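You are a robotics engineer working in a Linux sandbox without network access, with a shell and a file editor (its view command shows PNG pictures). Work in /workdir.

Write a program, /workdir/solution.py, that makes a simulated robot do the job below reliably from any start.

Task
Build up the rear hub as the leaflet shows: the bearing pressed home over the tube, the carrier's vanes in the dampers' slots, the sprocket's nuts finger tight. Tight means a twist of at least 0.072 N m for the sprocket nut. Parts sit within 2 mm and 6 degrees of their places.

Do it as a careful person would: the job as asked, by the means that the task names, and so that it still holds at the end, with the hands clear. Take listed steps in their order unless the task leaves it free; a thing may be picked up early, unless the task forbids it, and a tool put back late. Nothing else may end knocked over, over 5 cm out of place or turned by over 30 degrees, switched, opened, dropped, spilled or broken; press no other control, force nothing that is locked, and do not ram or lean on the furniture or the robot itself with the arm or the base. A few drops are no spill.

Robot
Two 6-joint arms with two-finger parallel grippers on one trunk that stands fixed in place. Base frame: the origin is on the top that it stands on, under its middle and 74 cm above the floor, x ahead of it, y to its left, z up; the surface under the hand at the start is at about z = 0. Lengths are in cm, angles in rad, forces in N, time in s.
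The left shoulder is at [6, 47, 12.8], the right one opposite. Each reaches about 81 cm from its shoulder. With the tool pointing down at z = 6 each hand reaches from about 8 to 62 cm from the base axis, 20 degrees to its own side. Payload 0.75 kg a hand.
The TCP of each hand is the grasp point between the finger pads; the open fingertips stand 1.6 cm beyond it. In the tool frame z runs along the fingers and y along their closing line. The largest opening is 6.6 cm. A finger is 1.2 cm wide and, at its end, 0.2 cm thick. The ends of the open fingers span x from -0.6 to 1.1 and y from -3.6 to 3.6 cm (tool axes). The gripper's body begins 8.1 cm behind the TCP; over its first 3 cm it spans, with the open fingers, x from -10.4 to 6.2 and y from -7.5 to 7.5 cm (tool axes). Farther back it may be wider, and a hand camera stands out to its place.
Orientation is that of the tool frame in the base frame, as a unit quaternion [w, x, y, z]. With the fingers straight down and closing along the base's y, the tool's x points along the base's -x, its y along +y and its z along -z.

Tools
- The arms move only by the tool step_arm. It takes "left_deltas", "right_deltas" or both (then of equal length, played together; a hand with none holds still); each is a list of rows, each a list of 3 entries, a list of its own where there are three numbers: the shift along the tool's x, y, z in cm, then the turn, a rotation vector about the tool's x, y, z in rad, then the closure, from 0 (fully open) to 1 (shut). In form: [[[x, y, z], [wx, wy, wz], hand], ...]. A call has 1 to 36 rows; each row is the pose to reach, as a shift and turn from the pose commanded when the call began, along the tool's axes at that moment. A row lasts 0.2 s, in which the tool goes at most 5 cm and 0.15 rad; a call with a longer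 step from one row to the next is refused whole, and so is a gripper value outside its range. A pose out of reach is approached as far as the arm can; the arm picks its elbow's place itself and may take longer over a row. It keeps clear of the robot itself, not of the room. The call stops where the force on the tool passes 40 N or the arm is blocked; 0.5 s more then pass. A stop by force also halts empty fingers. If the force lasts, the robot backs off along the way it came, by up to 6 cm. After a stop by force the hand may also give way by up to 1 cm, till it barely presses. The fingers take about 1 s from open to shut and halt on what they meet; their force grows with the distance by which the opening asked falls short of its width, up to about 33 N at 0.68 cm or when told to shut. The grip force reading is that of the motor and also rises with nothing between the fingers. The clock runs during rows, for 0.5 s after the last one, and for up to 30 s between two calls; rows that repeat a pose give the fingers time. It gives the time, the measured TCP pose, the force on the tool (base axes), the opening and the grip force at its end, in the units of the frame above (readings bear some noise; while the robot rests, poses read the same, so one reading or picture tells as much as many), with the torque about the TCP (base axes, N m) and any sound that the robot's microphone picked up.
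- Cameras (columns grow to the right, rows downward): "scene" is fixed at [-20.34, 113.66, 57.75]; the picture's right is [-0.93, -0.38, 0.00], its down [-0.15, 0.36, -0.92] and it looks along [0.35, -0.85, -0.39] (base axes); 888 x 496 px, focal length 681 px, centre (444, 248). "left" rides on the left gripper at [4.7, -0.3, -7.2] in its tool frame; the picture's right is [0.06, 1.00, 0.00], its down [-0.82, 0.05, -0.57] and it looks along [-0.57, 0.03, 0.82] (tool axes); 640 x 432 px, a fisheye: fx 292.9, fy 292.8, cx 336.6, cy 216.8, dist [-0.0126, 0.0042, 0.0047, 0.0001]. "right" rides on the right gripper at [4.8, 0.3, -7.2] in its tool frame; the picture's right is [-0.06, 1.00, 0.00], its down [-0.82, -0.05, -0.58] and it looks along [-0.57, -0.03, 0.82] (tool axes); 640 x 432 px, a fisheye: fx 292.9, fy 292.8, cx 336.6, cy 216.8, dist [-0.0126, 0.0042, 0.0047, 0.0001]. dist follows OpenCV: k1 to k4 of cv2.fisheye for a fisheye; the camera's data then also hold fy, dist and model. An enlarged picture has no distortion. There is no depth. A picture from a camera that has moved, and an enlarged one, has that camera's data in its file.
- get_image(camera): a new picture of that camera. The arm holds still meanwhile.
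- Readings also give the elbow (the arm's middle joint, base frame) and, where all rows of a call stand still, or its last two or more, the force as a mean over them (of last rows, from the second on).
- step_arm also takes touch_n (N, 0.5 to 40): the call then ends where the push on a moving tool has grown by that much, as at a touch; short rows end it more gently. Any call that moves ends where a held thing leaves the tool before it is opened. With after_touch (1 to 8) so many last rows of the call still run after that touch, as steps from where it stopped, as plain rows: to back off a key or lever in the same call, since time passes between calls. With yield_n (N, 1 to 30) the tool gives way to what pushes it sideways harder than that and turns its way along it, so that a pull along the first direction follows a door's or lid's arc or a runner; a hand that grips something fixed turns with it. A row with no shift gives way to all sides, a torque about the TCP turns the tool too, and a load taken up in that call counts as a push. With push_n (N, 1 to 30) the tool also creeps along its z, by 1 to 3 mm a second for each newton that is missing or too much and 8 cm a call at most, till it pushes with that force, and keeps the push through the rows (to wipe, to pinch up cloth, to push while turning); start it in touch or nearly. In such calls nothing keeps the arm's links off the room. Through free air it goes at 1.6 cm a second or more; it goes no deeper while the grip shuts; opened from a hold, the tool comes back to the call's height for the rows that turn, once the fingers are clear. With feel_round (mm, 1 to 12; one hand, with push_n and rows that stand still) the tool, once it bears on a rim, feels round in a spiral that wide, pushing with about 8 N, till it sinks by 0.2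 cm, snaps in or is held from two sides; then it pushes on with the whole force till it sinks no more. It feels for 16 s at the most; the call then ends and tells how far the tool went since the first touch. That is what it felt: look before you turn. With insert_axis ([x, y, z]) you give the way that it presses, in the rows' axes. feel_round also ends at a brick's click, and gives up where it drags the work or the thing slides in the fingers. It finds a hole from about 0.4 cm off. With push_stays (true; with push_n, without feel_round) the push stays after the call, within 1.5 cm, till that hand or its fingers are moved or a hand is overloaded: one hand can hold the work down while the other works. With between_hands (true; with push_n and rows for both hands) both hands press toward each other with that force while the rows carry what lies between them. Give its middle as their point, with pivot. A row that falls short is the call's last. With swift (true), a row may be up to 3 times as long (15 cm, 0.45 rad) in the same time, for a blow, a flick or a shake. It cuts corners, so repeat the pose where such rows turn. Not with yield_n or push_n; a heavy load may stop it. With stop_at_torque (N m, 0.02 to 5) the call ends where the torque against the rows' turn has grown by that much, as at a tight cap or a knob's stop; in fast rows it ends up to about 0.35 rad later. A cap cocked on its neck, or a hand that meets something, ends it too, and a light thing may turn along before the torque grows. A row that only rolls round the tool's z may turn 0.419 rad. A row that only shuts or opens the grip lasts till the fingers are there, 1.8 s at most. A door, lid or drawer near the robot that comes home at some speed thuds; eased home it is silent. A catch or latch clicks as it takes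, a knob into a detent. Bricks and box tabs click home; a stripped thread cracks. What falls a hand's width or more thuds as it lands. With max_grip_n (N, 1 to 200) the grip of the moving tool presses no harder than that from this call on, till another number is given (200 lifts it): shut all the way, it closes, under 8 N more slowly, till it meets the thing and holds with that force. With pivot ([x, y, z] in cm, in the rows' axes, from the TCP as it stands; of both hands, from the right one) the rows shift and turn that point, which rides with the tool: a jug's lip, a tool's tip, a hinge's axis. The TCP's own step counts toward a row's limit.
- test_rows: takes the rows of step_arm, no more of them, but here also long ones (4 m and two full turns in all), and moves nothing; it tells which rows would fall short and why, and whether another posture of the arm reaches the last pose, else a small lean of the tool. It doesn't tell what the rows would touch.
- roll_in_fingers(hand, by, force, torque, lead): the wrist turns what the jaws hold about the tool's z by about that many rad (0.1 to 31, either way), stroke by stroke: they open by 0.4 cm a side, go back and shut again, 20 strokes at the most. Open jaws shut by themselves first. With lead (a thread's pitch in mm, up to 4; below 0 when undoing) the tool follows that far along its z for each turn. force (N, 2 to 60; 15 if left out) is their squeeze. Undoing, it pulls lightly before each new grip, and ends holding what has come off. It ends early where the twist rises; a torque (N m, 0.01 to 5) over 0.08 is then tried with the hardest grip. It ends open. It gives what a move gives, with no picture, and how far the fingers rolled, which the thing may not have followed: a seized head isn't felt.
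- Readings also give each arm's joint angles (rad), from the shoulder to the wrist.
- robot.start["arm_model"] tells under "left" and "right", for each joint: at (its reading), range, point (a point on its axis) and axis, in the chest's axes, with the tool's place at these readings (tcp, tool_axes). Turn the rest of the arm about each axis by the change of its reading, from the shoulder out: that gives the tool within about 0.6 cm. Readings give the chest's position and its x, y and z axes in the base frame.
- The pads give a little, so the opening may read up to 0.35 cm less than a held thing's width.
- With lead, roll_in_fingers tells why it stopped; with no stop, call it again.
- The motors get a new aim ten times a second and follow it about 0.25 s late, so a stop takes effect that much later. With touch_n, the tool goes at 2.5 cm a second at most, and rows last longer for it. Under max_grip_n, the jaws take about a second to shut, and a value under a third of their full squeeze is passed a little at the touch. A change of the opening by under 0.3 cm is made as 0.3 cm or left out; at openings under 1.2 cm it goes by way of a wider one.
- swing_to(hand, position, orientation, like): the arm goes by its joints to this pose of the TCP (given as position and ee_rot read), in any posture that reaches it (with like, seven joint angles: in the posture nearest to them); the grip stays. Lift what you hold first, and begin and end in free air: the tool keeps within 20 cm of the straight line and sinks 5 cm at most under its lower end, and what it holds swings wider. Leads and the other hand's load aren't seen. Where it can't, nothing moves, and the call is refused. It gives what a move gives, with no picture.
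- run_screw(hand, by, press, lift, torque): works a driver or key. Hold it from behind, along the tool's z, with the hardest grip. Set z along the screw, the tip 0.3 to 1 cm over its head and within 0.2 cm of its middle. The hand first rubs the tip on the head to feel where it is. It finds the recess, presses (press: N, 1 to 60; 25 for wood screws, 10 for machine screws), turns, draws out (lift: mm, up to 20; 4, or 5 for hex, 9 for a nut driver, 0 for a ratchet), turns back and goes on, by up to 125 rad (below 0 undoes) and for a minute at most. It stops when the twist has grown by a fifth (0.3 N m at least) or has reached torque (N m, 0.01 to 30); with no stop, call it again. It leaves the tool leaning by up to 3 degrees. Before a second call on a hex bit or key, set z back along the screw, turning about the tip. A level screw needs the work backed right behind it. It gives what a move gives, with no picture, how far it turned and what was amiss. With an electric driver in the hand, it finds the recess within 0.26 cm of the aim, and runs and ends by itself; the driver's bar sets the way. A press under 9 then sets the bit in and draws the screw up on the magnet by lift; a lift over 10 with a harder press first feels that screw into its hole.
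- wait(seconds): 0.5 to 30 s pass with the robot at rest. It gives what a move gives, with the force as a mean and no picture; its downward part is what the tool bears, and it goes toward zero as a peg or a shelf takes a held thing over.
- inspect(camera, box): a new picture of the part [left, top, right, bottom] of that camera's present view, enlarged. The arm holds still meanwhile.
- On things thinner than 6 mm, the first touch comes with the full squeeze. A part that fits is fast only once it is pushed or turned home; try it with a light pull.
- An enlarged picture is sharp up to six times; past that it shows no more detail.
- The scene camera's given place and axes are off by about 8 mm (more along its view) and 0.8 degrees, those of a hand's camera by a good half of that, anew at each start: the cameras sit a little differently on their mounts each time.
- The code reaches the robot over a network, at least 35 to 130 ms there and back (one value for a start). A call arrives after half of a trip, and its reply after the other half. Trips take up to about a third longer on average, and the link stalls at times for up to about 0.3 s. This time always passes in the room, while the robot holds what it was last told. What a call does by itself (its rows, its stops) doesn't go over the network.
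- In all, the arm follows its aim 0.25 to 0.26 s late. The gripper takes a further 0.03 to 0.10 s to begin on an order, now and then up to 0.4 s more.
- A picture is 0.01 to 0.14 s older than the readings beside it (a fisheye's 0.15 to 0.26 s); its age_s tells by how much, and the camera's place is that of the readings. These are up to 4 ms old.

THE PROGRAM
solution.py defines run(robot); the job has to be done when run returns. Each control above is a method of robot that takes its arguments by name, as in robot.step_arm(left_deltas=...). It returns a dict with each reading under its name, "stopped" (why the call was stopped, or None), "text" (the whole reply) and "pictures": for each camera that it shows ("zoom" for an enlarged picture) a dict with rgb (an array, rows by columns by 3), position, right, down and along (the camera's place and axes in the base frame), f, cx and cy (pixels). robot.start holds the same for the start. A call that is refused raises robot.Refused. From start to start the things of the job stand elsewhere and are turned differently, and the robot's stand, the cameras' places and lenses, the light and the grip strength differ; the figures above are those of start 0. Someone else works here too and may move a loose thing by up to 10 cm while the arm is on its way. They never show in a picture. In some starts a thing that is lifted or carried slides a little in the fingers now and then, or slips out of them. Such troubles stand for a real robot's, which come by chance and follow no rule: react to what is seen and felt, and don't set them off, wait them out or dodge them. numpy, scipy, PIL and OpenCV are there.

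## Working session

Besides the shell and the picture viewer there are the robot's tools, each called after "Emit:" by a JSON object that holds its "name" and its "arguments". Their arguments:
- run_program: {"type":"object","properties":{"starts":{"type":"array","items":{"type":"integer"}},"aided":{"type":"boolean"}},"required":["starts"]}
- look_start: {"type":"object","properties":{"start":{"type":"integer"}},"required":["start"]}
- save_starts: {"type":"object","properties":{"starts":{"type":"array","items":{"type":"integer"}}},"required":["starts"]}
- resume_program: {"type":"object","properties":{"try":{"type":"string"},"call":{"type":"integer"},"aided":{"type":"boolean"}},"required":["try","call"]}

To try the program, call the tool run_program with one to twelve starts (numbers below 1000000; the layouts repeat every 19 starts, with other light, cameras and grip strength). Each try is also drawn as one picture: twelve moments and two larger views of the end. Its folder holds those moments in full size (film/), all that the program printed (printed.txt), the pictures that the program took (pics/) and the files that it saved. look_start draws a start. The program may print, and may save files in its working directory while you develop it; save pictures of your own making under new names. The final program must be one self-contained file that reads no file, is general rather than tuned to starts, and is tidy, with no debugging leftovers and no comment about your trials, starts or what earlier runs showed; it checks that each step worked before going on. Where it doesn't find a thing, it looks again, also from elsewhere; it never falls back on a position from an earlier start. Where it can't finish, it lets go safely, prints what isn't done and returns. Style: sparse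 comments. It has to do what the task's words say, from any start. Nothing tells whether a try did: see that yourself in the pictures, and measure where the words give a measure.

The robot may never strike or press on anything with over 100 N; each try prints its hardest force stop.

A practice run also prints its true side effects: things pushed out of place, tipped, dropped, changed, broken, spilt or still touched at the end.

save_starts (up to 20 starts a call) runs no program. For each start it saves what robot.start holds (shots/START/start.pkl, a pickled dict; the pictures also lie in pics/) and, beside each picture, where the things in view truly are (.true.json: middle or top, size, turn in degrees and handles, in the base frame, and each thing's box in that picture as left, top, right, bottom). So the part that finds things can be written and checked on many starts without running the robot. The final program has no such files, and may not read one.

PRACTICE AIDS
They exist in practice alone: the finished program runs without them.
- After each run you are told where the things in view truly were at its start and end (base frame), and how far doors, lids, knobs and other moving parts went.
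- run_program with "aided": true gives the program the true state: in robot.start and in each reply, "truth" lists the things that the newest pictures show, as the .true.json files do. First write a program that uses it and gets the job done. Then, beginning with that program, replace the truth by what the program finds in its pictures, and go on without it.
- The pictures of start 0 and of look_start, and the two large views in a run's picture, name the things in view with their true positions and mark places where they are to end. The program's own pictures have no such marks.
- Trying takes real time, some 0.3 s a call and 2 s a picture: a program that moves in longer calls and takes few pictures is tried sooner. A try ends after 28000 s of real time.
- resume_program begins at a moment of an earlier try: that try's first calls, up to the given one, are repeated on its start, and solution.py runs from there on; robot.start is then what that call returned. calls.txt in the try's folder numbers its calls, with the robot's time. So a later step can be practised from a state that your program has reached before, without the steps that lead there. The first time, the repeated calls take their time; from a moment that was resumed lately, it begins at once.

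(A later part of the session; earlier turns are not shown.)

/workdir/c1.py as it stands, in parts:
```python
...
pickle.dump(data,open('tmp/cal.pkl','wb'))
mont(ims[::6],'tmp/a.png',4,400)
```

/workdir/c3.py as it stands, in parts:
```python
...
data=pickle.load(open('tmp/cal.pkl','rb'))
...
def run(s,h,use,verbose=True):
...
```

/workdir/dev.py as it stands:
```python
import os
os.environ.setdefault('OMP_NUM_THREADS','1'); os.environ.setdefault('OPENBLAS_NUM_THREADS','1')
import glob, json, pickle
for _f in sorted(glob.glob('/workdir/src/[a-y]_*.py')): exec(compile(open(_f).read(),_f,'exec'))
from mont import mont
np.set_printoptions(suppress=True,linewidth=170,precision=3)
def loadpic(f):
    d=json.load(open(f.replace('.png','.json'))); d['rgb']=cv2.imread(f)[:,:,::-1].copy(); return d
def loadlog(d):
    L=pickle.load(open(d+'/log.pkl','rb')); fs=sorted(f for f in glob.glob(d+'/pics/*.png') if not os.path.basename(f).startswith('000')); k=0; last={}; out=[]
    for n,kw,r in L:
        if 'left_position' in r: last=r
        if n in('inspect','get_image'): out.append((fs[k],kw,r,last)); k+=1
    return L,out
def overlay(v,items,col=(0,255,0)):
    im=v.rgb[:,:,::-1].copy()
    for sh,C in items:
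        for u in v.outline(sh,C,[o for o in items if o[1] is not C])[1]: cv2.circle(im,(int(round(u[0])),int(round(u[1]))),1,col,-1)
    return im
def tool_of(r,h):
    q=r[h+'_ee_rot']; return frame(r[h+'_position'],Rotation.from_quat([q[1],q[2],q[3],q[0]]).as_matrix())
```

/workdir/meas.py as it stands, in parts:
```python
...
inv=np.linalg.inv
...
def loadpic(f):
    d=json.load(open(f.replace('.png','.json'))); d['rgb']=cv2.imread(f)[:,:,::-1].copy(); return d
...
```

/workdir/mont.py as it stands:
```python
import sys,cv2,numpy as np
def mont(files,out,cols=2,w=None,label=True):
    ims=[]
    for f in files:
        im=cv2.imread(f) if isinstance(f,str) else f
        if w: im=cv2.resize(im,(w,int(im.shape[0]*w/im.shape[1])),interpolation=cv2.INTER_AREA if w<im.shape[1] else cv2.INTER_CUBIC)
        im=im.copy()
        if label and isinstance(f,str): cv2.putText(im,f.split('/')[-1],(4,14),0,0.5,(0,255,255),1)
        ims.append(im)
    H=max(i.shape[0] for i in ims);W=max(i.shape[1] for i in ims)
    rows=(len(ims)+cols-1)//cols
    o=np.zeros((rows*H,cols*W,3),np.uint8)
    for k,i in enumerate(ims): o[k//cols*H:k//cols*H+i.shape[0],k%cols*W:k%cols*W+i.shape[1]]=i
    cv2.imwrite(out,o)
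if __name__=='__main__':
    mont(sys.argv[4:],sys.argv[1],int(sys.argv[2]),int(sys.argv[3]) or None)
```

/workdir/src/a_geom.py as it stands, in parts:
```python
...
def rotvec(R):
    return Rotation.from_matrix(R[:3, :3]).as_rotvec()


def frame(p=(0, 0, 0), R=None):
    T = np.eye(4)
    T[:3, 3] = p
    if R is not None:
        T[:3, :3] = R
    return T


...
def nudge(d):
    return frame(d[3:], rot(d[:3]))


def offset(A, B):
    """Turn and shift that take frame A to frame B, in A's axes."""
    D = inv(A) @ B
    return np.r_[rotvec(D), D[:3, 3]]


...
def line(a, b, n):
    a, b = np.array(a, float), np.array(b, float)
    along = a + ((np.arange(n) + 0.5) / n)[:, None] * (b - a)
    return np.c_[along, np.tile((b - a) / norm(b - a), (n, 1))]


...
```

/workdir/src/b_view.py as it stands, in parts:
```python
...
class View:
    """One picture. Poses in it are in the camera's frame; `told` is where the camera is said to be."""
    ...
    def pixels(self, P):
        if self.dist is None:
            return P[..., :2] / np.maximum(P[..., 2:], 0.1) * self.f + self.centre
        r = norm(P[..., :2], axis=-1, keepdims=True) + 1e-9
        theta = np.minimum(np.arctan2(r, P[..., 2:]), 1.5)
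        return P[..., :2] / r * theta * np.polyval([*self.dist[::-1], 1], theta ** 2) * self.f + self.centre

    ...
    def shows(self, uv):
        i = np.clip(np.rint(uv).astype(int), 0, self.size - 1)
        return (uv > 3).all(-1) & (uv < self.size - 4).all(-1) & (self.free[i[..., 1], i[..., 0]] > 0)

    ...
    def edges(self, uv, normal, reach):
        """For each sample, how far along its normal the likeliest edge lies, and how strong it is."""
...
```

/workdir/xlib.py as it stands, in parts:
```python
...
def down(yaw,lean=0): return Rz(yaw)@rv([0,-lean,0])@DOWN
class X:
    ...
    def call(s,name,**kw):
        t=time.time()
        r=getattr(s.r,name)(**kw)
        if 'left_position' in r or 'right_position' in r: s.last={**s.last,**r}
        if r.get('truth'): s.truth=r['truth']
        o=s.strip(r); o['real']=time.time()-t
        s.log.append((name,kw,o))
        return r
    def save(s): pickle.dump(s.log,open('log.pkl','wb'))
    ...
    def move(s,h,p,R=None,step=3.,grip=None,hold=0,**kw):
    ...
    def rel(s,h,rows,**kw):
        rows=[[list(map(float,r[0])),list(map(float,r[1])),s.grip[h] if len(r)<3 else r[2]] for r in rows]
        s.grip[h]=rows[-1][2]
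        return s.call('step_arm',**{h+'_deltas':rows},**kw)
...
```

```bash
cd /workdir; cat > c4.py <<'EOF'
from c3 import *
for s,h in((17,'right'),(12,'right')):
    rows,E=run(s,h,['q','cam','obj'])
    for r,e in zip(rows,E):
        if norm(e[3:])>.09: print(r['f'][-12:-9],r['q'][J].round(2),np.degrees(e[:3]).round(2),e[3:].round(2),r['tau'].round(2),(inv(r['tool'])@r['told'])[:3,3])
rows=[r for r in data[17]['rows'] if r['h']=='right']
for r in sorted(rows,key=lambda r:r['q'][6])[::2]: print(r['q'][J].round(2),(inv(r['tool'])@r['told'])[:3,3],np.degrees(rotvec(inv(r['tool'])@r['told'])).round(2))
for s in data:
    for h in('left','right'):
        rows=[r for r in data[s]['rows'] if r['h']==h]; m=np.mean([offset(inv(rows[0]['tool'])@rows[0]['told'],inv(r['tool'])@r['told']) for r in rows],0); M=inv(rows[0]['tool'])@rows[0]['told']@nudge(m)
        for r in rows: r['told']=r['tool']@M
        run(s,h,['q','cam','obj'],False)
EOF
python3 c4.py
```

```text
17 right 35 ['q', 'cam', 'obj'] rms deg [0.63 0.62 0.21] cm [0.236 0.215 0.441]
      q [-0.34 -0.66  0.29  4.51 -2.74  1.89]
      cam [ 0.08  0.96 -0.27] [ 0.18 -0.17 -0.27]
135 [ 1.09  0.78  0.44 -0.14  1.99  2.17] [-0.42  0.66 -0.46] [ 0.   -0.3  -0.02] [ 0.    6.08  2.46  0.05 -0.03 -0.  ] [ 4.573  0.269 -7.049]
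148 [ 1.16  0.63  0.67 -0.04  1.9  -0.66] [ 0.27  0.19 -0.16] [-0.06 -0.08 -0.04] [ 0.    5.74  2.53  0.02 -0.02 -0.  ] [ 4.904  0.237 -7.012]
155 [ 0.62 -0.15  2.03  0.04  1.19 -0.36] [-0.15 -0.05  0.05] [-0.09  0.02  0.05] [ 0.    2.74  2.55 -0.01  0.03 -0.  ] [ 4.869  0.12  -7.054]
163 [ 1.17  0.86  0.31 -0.02  2.11 -0.06] [ 3.5  -0.7  -0.56] [0.29 1.21 2.07] [ 0.    6.17  2.38  0.01 -0.06  0.  ] [ 4.854  0.172 -7.037]
167 [ 1.18  0.68  0.82 -0.04  1.7  -0.33] [ 0.19  0.12 -0.09] [-0.05 -0.07 -0.05] [ 0.    5.96  2.62  0.01 -0.03  0.  ] [ 4.892  0.169 -7.046]
180 [ 0.19 -0.11  1.83  0.22  1.38 -1.51] [-0.06 -0.06 -0.02] [ 0.1  -0.03 -0.04] [ 0.    3.02  2.64 -0.09  0.01  0.  ] [ 4.908  0.236 -7.102]
194 [ 1.    0.86  0.26 -0.12  2.14  2.2 ] [ 0.93  3.58 -0.94] [-1.35  0.19  1.69] [ 0.    6.14  2.34  0.04 -0.05  0.  ] [ 4.666  0.378 -6.81 ]
207 [ 1.34 -0.05  1.66 -0.04  1.36  0.17] [0.12 0.08 0.12] [-0.01  0.06  0.09] [0.   3.33 2.72 0.02 0.07 0.  ] [ 4.884  0.203 -7.063]
215 [1.27 0.66 0.62 0.05 1.91 0.84] [ 0.12  0.24 -0.11] [-0.03 -0.13 -0.06] [ 0.    5.81  2.52 -0.02 -0.02  0.  ] [ 4.762  0.122 -7.069]
12 right 36 ['q', 'cam', 'obj'] rms deg [0.08 0.07 0.05] cm [0.034 0.029 0.039]
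      q [ 0.15 -0.03 -0.12 -0.28  0.32 -3.26]
      cam [-0.02  0.56 -0.23] [-0.31  0.23 -1.19]
143 [1.14 0.83 0.28 0.08 2.09 0.95] [ 0.09  0.1  -0.07] [-0.16 -0.06 -0.19] [ 0.    6.06  2.35 -0.02 -0.02  0.  ] [ 4.547  0.318 -7.081]
157 [ 1.34  0.45  1.21 -0.16  1.44  1.32] [ 0.24 -0.14  0.08] [-0.    0.11 -0.05] [ 0.    5.27  2.66  0.07  0.02 -0.  ] [ 4.575  0.395 -6.993]
175 [1.3  0.82 0.25 0.05 2.05 1.74] [ 0.19 -0.05 -0.03] [-0.03  0.06 -0.08] [ 0.    6.01  2.32 -0.02  0.01  0.  ] [ 4.603  0.439 -7.031]
179 [ 1.    0.51  0.82 -0.01  1.82 -0.8 ] [-0.03 -0.18 -0.09] [ 0.08 -0.04  0.06] [0.   5.38 2.57 0.   0.   0.  ] [ 4.681  0.131 -6.994]
[ 0.19 -0.11  1.83  0.22  1.38 -1.51] [ 4.908  0.236 -7.102] [-26.75 -28.53  90.24]
[ 0.85  0.05  1.59  0.2   1.4  -1.08] [ 4.932  0.268 -7.101] [-26.85 -28.47  90.15]
[ 1.03  0.46  0.94  0.11  1.61 -0.75] [ 4.923  0.223 -7.095] [-26.86 -28.44  90.17]
[ 1.16  0.63  0.67 -0.04  1.9  -0.66] [ 4.904  0.237 -7.012] [-26.89 -28.45  90.16]
[ 0.34 -0.36  2.02  0.13  1.29 -0.56] [ 4.887  0.126 -7.065] [-26.85 -28.64  90.11]
[ 1.18  0.68  0.82 -0.04  1.7  -0.33] [ 4.892  0.169 -7.046] [-26.8  -28.49  90.16]
[ 0.72  0.02  1.65 -0.01  1.59 -0.2 ] [ 4.842  0.125 -7.03 ] [-26.87 -28.49  90.2 ]
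[ 1.13  0.25  1.39  0.01  1.42 -0.13] [ 4.891  0.16  -7.072] [-26.88 -28.58  90.24]
[ 0.74  0.2   1.55  0.01  1.64 -0.02] [ 4.79   0.134 -7.078] [-26.83 -28.59  90.26]
[ 0.74 -0.03  1.9  -0.02  1.15  0.14] [ 4.805  0.123 -7.071] [-26.8  -28.57  90.24]
[ 1.22  0.24  1.58 -0.05  1.21  0.27] [ 4.857  0.138 -7.078] [-26.83 -28.53  90.15]
[1.29 0.33 1.13 0.02 1.74 0.46] [ 4.797  0.105 -7.059] [-26.76 -28.53  90.2 ]
[0.76 0.18 1.49 0.08 1.61 0.54] [ 4.702  0.112 -7.103] [-26.95 -28.54  90.19]
[1.27 0.66 0.62 0.05 1.91 0.84] [ 4.762  0.122 -7.069] [-26.88 -28.58  90.17]
[0.73 0.38 1.31 0.22 1.59 1.01] [ 4.599  0.138 -7.076] [-26.93 -28.57  90.21]
[0.75 0.34 1.46 0.1  1.34 1.51] [ 4.579  0.189 -7.052] [-26.96 -28.51  90.15]
[ 0.89  0.45  1.13 -0.12  1.61  1.87] [ 4.57   0.214 -7.038] [-26.93 -28.5   90.13]
[ 1.09  0.78  0.44 -0.14  1.99  2.17] [ 4.573  0.269 -7.049] [-26.94 -28.54  90.18]
6 left 36 ['q', 'cam', 'obj'] rms deg [0.08 0.08 0.06] cm [0.021 0.022 0.016]
6 right 36 ['q', 'cam', 'obj'] rms deg [0.07 0.11 0.06] cm [0.018 0.021 0.024]
12 left 36 ['q', 'cam', 'obj'] rms deg [0.13 0.09 0.07] cm [0.021 0.024 0.029]
12 right 36 ['q', 'cam', 'obj'] rms deg [0.09 0.07 0.05] cm [0.03  0.031 0.028]
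17 left 36 ['q', 'cam', 'obj'] rms deg [0.06 0.05 0.05] cm [0.019 0.026 0.016]
17 right 35 ['q', 'cam', 'obj'] rms deg [0.64 0.61 0.22] cm [0.243 0.223 0.425]
```

```bash
cd /workdir
cat > src/c_kin.py <<'EOF'


# ---------------------------------------------------------------- the arms' kinematics

DOWN = np.diag([-1.0, 1.0, -1.0])


def about_y(a):
    c, s = np.cos(a), np.sin(a)
    return np.array([[c, 0, s], [0, 1, 0], [-s, 0, c]])


def about_z(a):
    c, s = np.cos(a), np.sin(a)
    return np.array([[c, -s, 0], [s, c, 0], [0, 0, 1]])


def hand_at(p, yaw, lean=0.0):
    """Fingers down at p, the camera looking towards `yaw`, the fingers leaning that way by `lean`."""
    return frame(p, about_z(yaw) @ about_y(-lean) @ DOWN)


def facing(T):
    return np.arctan2(-T[0, 1], T[1, 1])


class Linkage:
    """Joints: waist, upper arm from upright, elbow, forearm roll, wrist bend, wrist roll."""
    LOW = np.array([-2.9, -1.2, 0.4, -1.5, 0.25, -2.9])
    HIGH = np.array([2.9, 1.35, 2.85, 1.5, 2.13, 2.9])

    def __init__(self, model, chest):
        points = np.array(model['point'])
        self.shoulder = points[1] + chest
        self.upper, self.fore = norm(points[3] - points[1]), norm(points[5] - points[3])
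        self.hand = norm(model['tcp'] - points[5])

    def tool(self, q):
        waist = about_z(q[0])
        fore = waist @ about_y(q[1] + q[2])
        R = fore @ about_z(q[3]) @ about_y(q[4]) @ about_z(q[5])
        p = self.upper * (waist @ about_y(q[1]))[:, 2] + self.fore * fore[:, 2] + self.hand * R[:, 2]
        return frame(self.shoulder + p, R)

    def joints(self, T):
        w = T[:3, 3] - self.hand * T[:3, 2] - self.shoulder
        a, b = self.upper, self.fore
        elbow = np.arccos(np.clip((w @ w - a * a - b * b) / (2 * a * b), -1, 1))
        waist = np.arctan2(w[1], w[0])
        upper = np.arctan2(norm(w[:2]), w[2]) - np.arctan2(b * np.sin(elbow), a + b * np.cos(elbow))
        R = (about_z(waist) @ about_y(upper + elbow)).T @ T[:3, :3]
        return np.array([waist, upper, elbow, np.arctan2(R[1, 2], R[0, 2]), np.arccos(np.clip(R[2, 2], -1, 1)),
                         np.arctan2(R[2, 1], -R[2, 0])])

    def reaches(self, T):
        q = self.joints(T)
        return bool(((q > self.LOW) & (q < self.HIGH)).all())
EOF
cat > f1.py <<'EOF'
from dev import *
for s in (6,17):
  L,_=loadlog(f'runs/006_start{s}')
  for h in('left','right'):
    K=Linkage(L[0][2]['arm_model'][h],L[0][2]['chest position']); cmd=tool_of(L[0][2],h); prev=K.joints(cmd); rows=[]
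    for n,kw,r in L[1:]:
        if n=='step_arm' and h+'_deltas' in kw:
            d=kw[h+'_deltas'][-1]; d2=kw[h+'_deltas'][max(0,len(kw[h+'_deltas'])-4)]; qb=K.joints(cmd@nudge(np.r_[d2[1],d2[0]])); cmd=cmd@nudge(np.r_[d[1],d[0]]); qc=K.joints(cmd); qm=K.joints(tool_of(r,h))
            rows.append(np.r_[qm-qc,qc-qb,qc]); 
            if r['stopped']: print(r['stopped'])
    rows=np.array(rows)
    for j in range(6):
        a=rows[rows[:,6+j]>.01,j]*1000; b=rows[rows[:,6+j]<-.01,j]*1000
        print(s,h,j,'up: %.1f+-%.1f  down: %.1f+-%.1f mrad'%(np.median(a),a.std(),np.median(b),b.std()) if len(a) and len(b) else '')
print((rows[8:24,:12]*1000).round(0))
EOF
python3 f1.py
```

```text
6 left 0 up: -3.1+-4.7  down: -2.7+-2.7 mrad
6 left 1 up: -7.2+-3.2  down: 8.5+-9.5 mrad
6 left 2 up: -3.5+-3.9  down: 8.1+-4.9 mrad
6 left 3 up: 4.9+-5.1  down: 7.3+-7.0 mrad
6 left 4 up: -3.5+-3.6  down: 1.3+-2.7 mrad
6 left 5 up: -6.0+-5.0  down: -2.0+-4.6 mrad
6 right 0 up: 2.4+-4.8  down: -6.1+-9.5 mrad
6 right 1 up: -21.0+-18.0  down: 3.6+-25.9 mrad
6 right 2 up: 1.9+-26.4  down: 37.4+-31.9 mrad
6 right 3 up: 0.9+-9.5  down: 6.4+-9.8 mrad
6 right 4 up: -8.1+-15.5  down: -2.8+-10.4 mrad
6 right 5 up: 9.4+-18.8  down: 19.5+-25.8 mrad
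17 left 0 up: -0.6+-5.2  down: 0.9+-2.9 mrad
17 left 1 up: -5.5+-12.6  down: 11.7+-6.9 mrad
17 left 2 up: -4.0+-4.7  down: 5.0+-25.8 mrad
17 left 3 up: -3.5+-4.7  down: 1.1+-7.2 mrad
17 left 4 up: -1.5+-11.9  down: 3.3+-3.6 mrad
17 left 5 up: -1.4+-5.5  down: 4.8+-4.9 mrad
17 right 0 up: 0.2+-15.9  down: -3.9+-65.1 mrad
17 right 1 up: -13.3+-86.4  down: 13.7+-58.7 mrad
17 right 2 up: -3.3+-66.5  down: 14.1+-117.4 mrad
17 right 3 up: -0.7+-69.0  down: -1.7+-17.2 mrad
17 right 4 up: -8.1+-52.5  down: 5.0+-60.6 mrad
17 right 5 up: -5.0+-226.5  down: -1.8+-170.4 mrad
[[   0.  -15.   19.   -3.   -8.    7.   32.   57.  -71.   15.   15. -105.]
 [  -4.  -15.   20.   -0.   -9.  -10.   24.  108. -155.  -27.  109.  437.]
 [  -1.   -1.  -21.   -2.    2.   -1.    4.   81. -146.   -8.   82.  131.]
 [  -2.   14.   -2.  -11.   -3.    6.    4.  -15.   33.   19.  -24. -132.]
 [  -6.  -14.    9.    3.   -1.   -5.  -72.   25.  -48.   18.   65.   49.]
 [   5.  -11.   13.   -5.    1.    5.   51.   59.  -85.  -32.   11.   20.]
 [  -5.    9.   27.   -4.  -16.  -11.  -48.    2.  -28.   24.   23.   96.]
 [  -1.   -9.    8.   -5.   -2.    7.   59.    9.  -11.  -54.   -2. -354.]
 [   4.   -9.    7.   -3.    0.    7.   14.   14.  -19.   -7.    9. -124.]
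 [ -19.   -1.   -3.   14.    8.  -22. -111.  -40.   38.   28.  -10.  -39.]
 [   7.  -13.   13.   -9.   -2.    3.   32.  102. -148.    7.   63.   36.]
 [   4.   10.   -1.    0.   -4.    3.  -91.  -31.   33.   13.   -7. -108.]
 [  -1.   -8.   12.   -9.   -7.    1.   25.  101. -186.    9.   82.  -48.]
 [   2.  -11.    7.   -3.   -7.   -4.  -30.   19.   -8.  -13.   42.  385.]
 [  -1.    6.    1.    4.   -4.   -3.   -9.    4.    3.   -8.    4.  119.]
 [   0.    8.    4.   -7.   -4.    3.   18.   96. -190.    2.  103. -122.]]
```

```bash
cd /workdir; cat > x1.py <<'EOF'
def run(robot):
    x=X(robot)
    x.move('left',[22,45,26],down(0))
    h='right'
    for p,yaw in (([25,0,14],1.2),([32,-20,10],0.3)):
        x.move(h,p,down(yaw)); 
        x.log.append(('mark',{},{'pictures':{}}))
        Z=[0,0,0]
        for ax in range(3):
            for sg in [1]*8+[-1]*10:
                d=np.zeros(3); d[ax]=.1*sg
                x.rel(h,[[d,Z]])
        for k in range(3): x.call('wait',seconds=2)
        for k in range(3): x.rel(h,[[Z,Z]])
        for amp in (0.6,1.0):
          for k in range(3):
            x.rel(h,[[np.random.uniform(-1,1,3),Z],[Z,Z]][:1]); d=-np.array(x.log[-1][1][h+'_deltas'][-1][0])
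            x.rel(h,[[d,Z]])
            rows=[[np.array([1,1,-.5])*a*amp*(-1)**i,Z] for i,a in enumerate([1,1,.8,.8,.6,.6,.4,.4,.2,.2,0])]
            x.rel(h,rows)
    x.save()
EOF
cat xlib.py x1.py > solution.py
```

```text
(no output)
```

Emit:
{"name": "run_program", "arguments": {"starts": [6]}}

```text
start 6: the program ran to its end; ended at 158 s after 159 calls; force stops 0; side effects: none; picture: runs/007_start6/film.png
truly, at the start (base frame, cm): rear wheel hub middle [27.5, 6.0, 3.5], turned -80.0 degrees; distance tube middle [20.5, -8.3, 2.4], turned 4.0 degrees; rubber damper middle [28.7, -28.6, 1.2], turned 147.0 degrees; rubber damper middle [13.2, -29.7, 1.2], turned 88.0 degrees; rubber damper middle [48.9, -26.6, 1.2], turned -113.0 degrees; rubber damper middle [7.7, -12.3, 1.2], turned -134.0 degrees; sprocket carrier middle [39.5, -11.8, 2.3], turned -77.0 degrees; rear sprocket middle [34.5, 26.0, 2.5], turned -90.0 degrees; wheel bearing middle [43.5, -35.0, 0.6], turned 125.0 degrees; sprocket nut middle [20.1, 33.7, 0.5], turned 14.0 degrees; sprocket nut middle [36.4, 18.5, 0.5], turned -49.0 degrees; sprocket nut middle [11.3, -3.9, 0.5], turned 103.0 degrees; sprocket nut middle [10.6, 20.2, 0.5], turned 57.0 degrees; leaflet middle [59.6, 13.6, 13.3], turned -93.0 degrees
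truly, at the end (base frame, cm): rear wheel hub middle [27.5, 6.0, 3.5], turned -80.0 degrees; distance tube middle [20.5, -8.3, 2.4], turned 4.0 degrees; rubber damper middle [28.7, -28.6, 1.2], turned 147.0 degrees; rubber damper middle [13.2, -29.7, 1.2], turned 88.0 degrees; rubber damper middle [48.9, -26.6, 1.2], turned -113.0 degrees; sprocket carrier middle [39.5, -11.8, 2.3], turned -77.0 degrees; rear sprocket middle [34.5, 26.0, 2.5], turned -90.0 degrees; wheel bearing middle [43.5, -35.0, 0.6], turned 125.0 degrees; sprocket nut middle [20.1, 33.7, 0.5], turned 14.0 degrees; sprocket nut middle [36.4, 18.5, 0.5], turned -49.0 degrees; sprocket nut middle [11.3, -3.9, 0.5], turned 103.0 degrees; sprocket nut middle [10.6, 20.2, 0.5], turned 57.0 degrees; leaflet middle [59.6, 13.6, 13.3], turned -93.0 degrees
```

```bash
cd /workdir; cat > f2.py <<'EOF'
from dev import *
L=pickle.load(open(sorted(glob.glob('runs/*'))[-1]+'/log.pkl','rb')); h='right'
K=Linkage(L[0][2]['arm_model'][h],L[0][2]['chest position']); cmd=tool_of(L[0][2],h); ref=cmd; m=0
for n,kw,r in L[1:]:
    if n=='mark':
        ref=cmd; print('--'); m+=1
        if m==2: break
        continue
    if h+'_deltas' in kw: d=kw[h+'_deltas'][-1]; cmd=cmd@nudge(np.r_[d[1],d[0]])
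    T=tool_of(r,h); print(n[:4],len(kw.get(h+'_deltas',[])),r['clock'],(offset(ref,cmd)[3:]*10).round(1),(offset(ref,T)[3:]*10).round(1),((K.joints(T)-K.joints(cmd))*1000).round(0),r[h+'_contact_force'])
EOF
python3 f2.py
```

```text
step 0 2.4 [0. 0. 0.] [ 0.5 -0.4 -1.3] [-0. -0. -4.  2.  6.  0.] [-1.3, -0.9, -1.0]
step 9 4.7 [95.7 66.4 90.2] [95.4 66.4 85.6] [ 0. -5. -7. -3.  6.  8.] [0.6, 1.9, 0.6]
--
step 1 5.4 [ 1. -0. -0.] [ 0.2 -0.4 -3.2] [ 1. -1. -9. -4.  5. 10.] [0.4, 1.0, 1.6]
step 1 6.2 [ 2. -0. -0.] [ 0.5 -0.6 -1.6] [  0.   3. -11.  -3.   4.   9.] [0.6, 2.9, 1.1]
step 1 6.9 [ 3.  0. -0.] [ 1.3 -0.4 -0.5] [  0.   8. -15.  -3.   9.   8.] [0.9, 2.9, 1.1]
step 1 7.7 [ 4. -0. -0.] [ 2.7 -0.4  3.6] [ 1. 12. -8. -4.  3. 10.] [0.8, 3.1, 0.9]
step 1 8.4 [ 5. -0. -0.] [ 3.5 -0.5  4.8] [  1.  16. -10.  -4.   4.  10.] [2.5, 3.7, 0.8]
step 1 9.2 [ 6. -0. -0.] [ 4.9 -0.3  7.3] [ 1. 18. -6. -4.  2. 10.] [1.1, 5.3, 0.2]
step 1 9.9 [ 7. -0. -0.] [ 5.6 -0.4  8.2] [ 1. 22. -9. -4.  4. 10.] [2.5, 5.4, -0.1]
step 1 10.7 [ 8.  0. -0.] [ 6.2 -0.4  8. ] [  1.  24. -13.  -4.   6.  10.] [1.6, 4.6, 0.3]
step 1 11.4 [ 7. -0. -0.] [ 6.2 -0.5  7.7] [ 1. 19. -7. -4.  4. 10.] [2.4, 5.6, 1.1]
step 1 12.2 [ 6. -0. -0.] [ 6.2 -0.5  7.6] [ 1. 15. -0. -4.  2. 10.] [1.2, 0.7, -0.8]
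step 1 12.9 [ 5. -0. -0.] [ 6.1 -0.2  7. ] [ 2. 10.  7. -5. -1. 11.] [-1.2, -1.1, -1.1]
step 1 13.6 [ 4. -0. -0.] [ 6.  -0.2  6.7] [ 2.  6. 12. -5. -3. 11.] [-0.8, -2.1, -1.9]
step 1 14.4 [ 3.  0. -0.] [ 4.3 -0.4  3.1] [ 1. -0. 10. -5. -5. 10.] [-0.9, -2.6, -0.5]
step 1 15.1 [ 2. -0. -0.] [ 3.5 -0.3  1.7] [ 1. -2.  8. -5. -2. 11.] [-2.0, -3.3, 0.7]
step 1 15.9 [ 1. -0. -0.] [ 2.7 -0.5 -0.2] [ 1. -6. 10. -5. -3. 10.] [-1.5, -4.7, -1.1]
step 1 16.6 [ 0. -0.  0.] [ 0.8 -0.5 -1.4] [ 1. -5.  4. -5. -1.  7.] [-2.5, -3.9, -0.9]
step 1 17.4 [-1. -0.  0.] [ 0.1 -0.4 -1.8] [ 1. -7.  5. -5. -1.  8.] [-1.8, -4.1, -1.5]
step 1 18.1 [-2. -0.  0.] [-0.4 -0.4 -1.9] [ 1. -9.  9. -5. -2.  8.] [-2.5, -3.7, -0.8]
step 1 18.9 [-2.  1.  0.] [-0.4 -0.1 -1.7] [-0. -9. 10. -5. -3.  6.] [-1.4, -4.1, -1.1]
step 1 19.6 [-2.  2.  0.] [-0.4  0.3 -1.8] [-2. -9.  9. -5. -2.  5.] [-1.1, -4.3, -1.4]
step 1 20.3 [-2.  3.  0.] [-0.7  1.8 -2.3] [-0. -8.  6. -5.  0.  4.] [-2.4, -3.7, -0.8]
step 1 21.1 [-2.  4.  0.] [-0.8  2.1 -2.3] [-2. -7.  5. -5.  1.  3.] [-1.2, -4.3, -2.2]
step 1 21.8 [-2.  5.  0.] [-0.8  3.8 -1.8] [-0. -7.  6. -5. -1.  4.] [-1.5, -3.2, -0.8]
step 1 22.6 [-2.  6.  0.] [-0.9  4.4 -1.9] [-1. -7.  5. -5. -0.  4.] [-0.9, -2.6, -0.4]
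step 1 23.3 [-2.  7. -0.] [-1.   5.2 -2.1] [-2. -6.  4. -5.  1.  3.] [0.0, -1.9, 0.2]
step 1 24.1 [-2.  8. -0.] [-1.1  6.1 -2. ] [-2. -6.  4. -5.  1.  3.] [-0.4, -1.9, -0.9]
step 1 24.8 [-2.  7. -0.] [-1.1  6.2 -2. ] [ 0. -6.  3. -5.  1.  5.] [-0.7, -1.6, -0.8]
step 1 25.6 [-2.  6.  0.] [-1.1  6.2 -2. ] [ 2. -6.  3. -5.  1.  7.] [-0.8, -1.0, -0.9]
step 1 26.3 [-2.  5.  0.] [-1.1  6.2 -1.9] [ 4. -6.  3. -5.  0.  9.] [-1.0, -2.3, -0.6]
step 1 27.0 [-2.  4.  0.] [-1.1  5.4 -1.8] [ 5. -6.  4. -5.  0.  9.] [-0.9, -1.5, -1.4]
step 1 27.8 [-2.  3.  0.] [-1.4  4.5 -1.7] [ 5. -5.  2. -5.  0. 10.] [-0.2, -1.0, 0.0]
step 1 28.5 [-2.  2.  0.] [-1.2  4.  -1.8] [ 6. -5.  3. -5.  0. 11.] [0.1, -2.1, -0.2]
step 1 29.3 [-2.  1.  0.] [-1.1  3.4 -1.5] [ 7. -6.  5. -5. -1. 11.] [-1.4, -0.6, 0.1]
step 1 30.0 [-2. -0.  0.] [-1.3  2.1 -1.9] [ 6. -5.  2. -5.  1. 11.] [-0.7, -1.2, 0.5]
step 1 30.8 [-2. -1.  0.] [-1.1  1.5 -1.8] [ 7. -6.  4. -5. -0. 12.] [-0.5, -1.2, 0.6]
step 1 31.5 [-2. -2.  0.] [-1.2 -0.6 -1.7] [ 5. -6.  4. -5. -0.  9.] [-0.6, -3.2, -0.5]
step 1 32.2 [-2. -2.  1.] [-1.2 -0.9 -1.7] [ 4. -6.  1. -5.  3.  9.] [-1.0, -1.7, 0.6]
step 1 33.0 [-2. -2.  2.] [-1.5 -0.8 -1.6] [ 5. -6. -2. -6.  4.  9.] [-1.2, -0.6, -0.8]
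step 1 33.7 [-2. -2.  3.] [-2.2 -1.1 -1.7] [ 4. -6. -6. -5.  5.  8.] [-0.5, 0.1, 1.2]
step 1 34.5 [-2. -2.  4.] [-2.9 -0.9 -1.6] [ 4. -7. -6. -4.  1.  9.] [0.3, 1.0, 1.1]
step 1 35.2 [-2. -2.  5.] [-2.9 -0.9 -1.3] [  4.  -5. -12.  -5.   8.   9.] [0.4, 1.0, 0.5]
step 1 36.0 [-2. -2.  6.] [-3.1 -0.8 -0.3] [ 4. -7. -9. -4.  4.  9.] [0.8, 1.6, 1.1]
step 1 36.7 [-2. -2.  7.] [-3.  -1.   1.4] [  4.  -5. -10.  -5.   6.   9.] [1.4, 1.3, 1.4]
step 1 37.5 [-2. -2.  8.] [-3.1 -1.   2.3] [ 4. -7. -7. -4.  2.  9.] [0.4, 0.3, 0.8]
step 1 38.2 [-2. -2.  7.] [-3.  -1.   2.5] [ 4. -7. -3. -4. -2.  9.] [0.2, 0.2, 1.3]
step 1 38.9 [-2. -2.  6.] [-2.9 -1.   2.7] [ 4. -5. -2. -5. -2.  9.] [-0.4, -1.4, -0.1]
step 1 39.7 [-2. -2.  5.] [-2.2 -1.1  2.6] [ 3. -6.  2. -4. -4.  8.] [-1.2, -1.0, -0.7]
step 1 40.4 [-2. -2.  4.] [-1.4 -1.   2.8] [ 4. -5.  4. -5. -1.  9.] [-1.1, -3.2, -0.4]
step 1 41.2 [-2. -2.  3.] [-1.4 -1.1  2.8] [ 4. -4.  7. -5. -4.  9.] [-0.7, -3.6, -0.8]
step 1 41.9 [-2. -2.  2.] [-1.  -1.1  1.9] [ 4. -4.  6. -5. -2.  9.] [-1.6, -3.6, -1.7]
step 1 42.6 [-2. -2.  1.] [-1.1 -1.1  0.3] [ 4. -4.  4. -5.  1.  9.] [-0.7, -2.9, -1.5]
step 1 43.4 [-2. -2.  0.] [-1.  -1.1 -0.1] [ 4. -4.  6. -5. -2.  9.] [-2.5, -3.2, -0.9]
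step 1 44.1 [-2. -2. -1.] [-0.7 -0.9 -0.9] [ 4. -4.  7. -4. -0.  8.] [-1.2, -4.4, -1.4]
step 1 44.9 [-2. -2. -2.] [-0.8 -1.  -1.9] [ 4. -3.  6. -4. -0.  8.] [-1.7, -3.7, -1.6]
wait 0 47.4 [-2. -2. -2.] [-1.1 -1.1 -2.2] [ 4. -3.  5. -5. -1.  9.] [-1.7, -2.8, -1.1]
wait 0 50.0 [-2. -2. -2.] [-1.3 -1.2 -2.7] [ 4. -2.  2. -5.  1.  8.] [-1.2, -3.0, -0.5]
wait 0 52.6 [-2. -2. -2.] [-1.6 -1.3 -2.9] [ 3. -1. -1. -5.  3.  8.] [-0.7, -2.2, -0.6]
step 1 53.4 [-2. -2. -2.] [-1.7 -1.3 -3. ] [ 3. -1. -2. -5.  3. 10.] [-0.4, -1.9, -1.2]
step 1 54.1 [-2. -2. -2.] [-1.7 -1.3 -3. ] [ 4. -2.  1. -6.  1. 10.] [-0.7, -2.0, -1.5]
step 1 54.9 [-2. -2. -2.] [-1.7 -1.3 -3. ] [ 4. -2.  1. -6.  1. 10.] [-0.8, -1.2, 0.1]
step 1 55.6 [-10.5 -11.7   6.7] [ -7.8 -11.6   4.5] [  2. -10.  10.  -4.   2.  11.] [-0.8, -4.4, -0.9]
step 1 56.4 [-2. -2. -2.] [-4.8 -3.2  6.7] [ -0.  25. -13.  -5.   1.   2.] [1.8, 4.8, 1.3]
step 11 59.1 [-2. -2. -2.] [-2.  -2.6  1.5] [ 1.  7. -1. -5.  1.  6.] [0.9, 1.1, 0.1]
step 1 59.8 [ -6.6  -6.  -11.8] [ -4.7  -4.8 -12.8] [  4. -11.  15.  -5.  -7.   9.] [-2.1, -4.2, -1.4]
step 1 60.6 [-2. -2. -2.] [-2.6 -4.5  2.6] [-3. 12. -5. -4.  3.  3.] [1.6, 3.8, 0.9]
step 11 63.3 [-2. -2. -2.] [-1.7 -2.2  1.2] [ 2.  6.  0. -5.  2.  6.] [0.1, 0.1, -0.8]
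step 1 64.1 [ -7.4 -11.1  -0.5] [ -5.5 -11.   -2. ] [  3. -11.  14.  -8.  -5.  10.] [-1.3, -4.3, -0.9]
step 1 64.8 [-2. -2. -2.] [-2.6 -2.8  5.1] [ 1. 17. -5. -5.  3.  5.] [1.2, 5.0, 1.9]
step 11 67.5 [-2. -2. -2.] [-2.  -2.7  0.4] [ 1.  5. -0. -5.  1.  5.] [0.4, 0.8, -0.5]
step 1 68.3 [-2.8 -6.8  3.6] [-3.8 -5.   1.5] [ 6. -1. -5. -7.  1. 13.] [1.2, 1.9, 0.1]
step 1 69.0 [-2. -2. -2.] [-1.4 -3.4  1.8] [-1.  5.  4. -5. -1.  4.] [-0.5, -0.7, -0.5]
step 11 71.8 [-2. -2. -2.] [-2.2 -2.5  1.1] [ 1.  9. -4. -5.  4.  8.] [0.1, 2.3, 0.8]
step 1 72.5 [  6.1 -10.    1.2] [ 4.7 -9.1  8.2] [  4.  20. -11.  -6.   6.  11.] [1.4, 4.5, 1.0]
step 1 73.3 [-2. -2. -2.] [-0.3 -2.6 -4.2] [  2. -10.  10.  -8.  -2.   4.] [-1.6, -4.2, -0.1]
step 11 76.0 [-2. -2. -2.] [-2.4 -2.5  0.3] [ 1.  7. -3. -5.  2.  6.] [0.6, 1.0, -0.6]
step 1 76.7 [ 4.7 -2.1 -8.9] [ 3.1 -2.4 -0.3] [ 2. 21. -6. -5.  1.  6.] [2.4, 5.2, 1.0]
step 1 77.5 [-2. -2. -2.] [ 0.8 -2.5 -3.3] [ 2. -8. 10. -8.  3.  7.] [-1.1, -4.6, -0.5]
step 11 80.2 [-2. -2. -2.] [-2.3 -2.7  1.9] [ 1.  9. -2. -5.  1.  6.] [0.2, 1.6, 0.1]
step 8 82.4 [ 161.1 -137.    36.8] [ 159.3 -136.3   39.8] [ 3. 13. -6.  2.  2. -7.] [2.6, 2.0, 0.4]
--
```

```bash
cd /workdir; cat > c5.py <<'EOF'
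from c3 import *
import meas
CAM={(6,'left'):([.28,-.3,-.11],[.47,.02,-.3]),(6,'right'):([.51,.18,.67],[.15,.26,.22]),(12,'left'):([-.35,.21,-.06],[.12,-.16,0]),(12,'right'):([-.02,.56,-.23],[-.31,.23,-1.19]),(17,'left'):([-.29,-.07,-.12],[.82,.26,-1.67])}
items=[]
for k,(s,h) in enumerate(CAM):
    L,pics=loadlog(f'runs/006_start{s}'); rows=[r for r in data[s]['rows'] if r['h']==h]
    M0=inv(rows[0]['tool'])@rows[0]['told']; M=M0@nudge(np.mean([offset(M0,inv(r['tool'])@r['told']) for r in rows],0))@nudge(np.r_[np.radians(CAM[s,h][0]),CAM[s,h][1]])
    print(s,h,M[:3,3],[last[h+'_width'] for f,kw,r,last in pics if kw['camera']==h and 'tgt' not in r][:5])
    for f,kw,r,last in [p for p in pics if p[1]['camera']==h and 'tgt' not in p[2]][:4]: items.append((k,View(loadpic(f)),M,last[h+'_width']))
def model(p,w):
    xn,xf,zt,a,b,c,d,t,y0=p; E=[]
    for s in(-1,1):
        y=w/2+y0
        E+=[line((xn-.1,s*y,zt),(xf+.1,s*y,zt),8),line((xf-a*.1,s*(y+b*.1),zt-.1),(xf-a*3.5,s*(y+b*3.5),zt-3.5),20),line((xn+c*.2,s*(y+t+d*.2),zt-.2),(xn+c*2.5,s*(y+t+d*2.5),zt-2.5),16)]
    return np.vstack(E)
p=np.array([.75,-.25,1.6,.3,.03,.35,.25,.1,0.]); dM=np.zeros((5,6))
for reach in(25,16,10,6,3,2):
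    obs=[]
    for k,v,M,w in items:
        C=inv(M@nudge(dM[k])); E=model(p,w); uv=v.pixels(put(C,E[:,:3])); t=v.pixels(put(C,E[:,:3]+.01*E[:,3:]))-uv; t/=norm(t,axis=1)[:,None]; n=t[:,::-1]*(-1,1)
        sh,st=v.edges(uv,n,reach); obs.append((uv+n*sh[:,None],n,np.sqrt(st)*v.shows(uv)))
    def res(x):
        d=x[9:].reshape(5,6)
        return np.r_[np.concatenate([((v.pixels(put(inv(M@nudge(d[k])),model(x[:9],w)[:,:3]))-q)*n).sum(1)*ww for (k,v,M,w),(q,n,ww) in zip(items,obs)]),(d/[.004,.004,.01,.05,.05,.1]).ravel()]
    o=least_squares(res,np.r_[p,dM.ravel()],loss='cauchy',f_scale=max(.5,reach/4),x_scale='jac'); p,dM=o.x[:9],o.x[9:].reshape(5,6)
    print(np.median(abs(o.fun)).round(2),p)
print(np.c_[np.degrees(dM[:,:3]),dM[:,3:]])
ims=[]
for k,v,M,w in items[::3]:
    im=v.rgb[:,:,::-1].copy()
    for u in v.pixels(put(inv(M@nudge(dM[k])),model(p,w)[:,:3])): cv2.circle(im,(int(u[0]+.5),int(u[1]+.5)),2,(0,255,0),-1)
    ims.append(im)
mont(ims[:6],'tmp/a.png',3,480)
EOF
python3 c5.py
```

```text
6 left [ 4.93   0.158 -7.459] [6.61, 4.61, 2.59, 1.01, 0.0]
6 right [ 4.415  0.319 -7.066] [6.61, 4.61, 2.59, 1.01, 0.0]
12 left [ 4.857 -0.178 -7.134] [6.6, 4.59, 2.61, 0.99, 0.0]
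12 right [ 5.141 -0.011 -8.108] [6.6, 4.59, 2.61, 0.99, 0.0]
17 left [ 5.202  0.487 -8.256] [6.59, 4.6, 2.6, 1.01, 0.0]
0.22 [ 0.832 -0.168  1.607  0.368  0.099  0.225  0.461  0.155 -0.009]
0.21 [ 0.826 -0.175  1.601  0.364  0.102  0.2    0.442  0.168 -0.011]
0.19 [ 0.829 -0.175  1.6    0.363  0.102  0.199  0.447  0.161 -0.011]
0.19 [ 0.828 -0.175  1.599  0.364  0.102  0.2    0.445  0.163 -0.011]
0.19 [ 0.826 -0.176  1.596  0.364  0.102  0.2    0.444  0.165 -0.011]
0.18 [ 0.821 -0.179  1.597  0.364  0.102  0.201  0.441  0.171 -0.011]
[[-0.03   0.368 -0.472 -0.039  0.008 -0.012]
 [-0.022  0.142 -0.522  0.082  0.047 -0.036]
 [ 0.102  0.283 -0.386 -0.028 -0.007  0.06 ]
 [-0.01  -0.51   0.538  0.103 -0.004 -0.092]
 [-0.021  0.113  0.041 -0.01  -0.012  0.053]]
```

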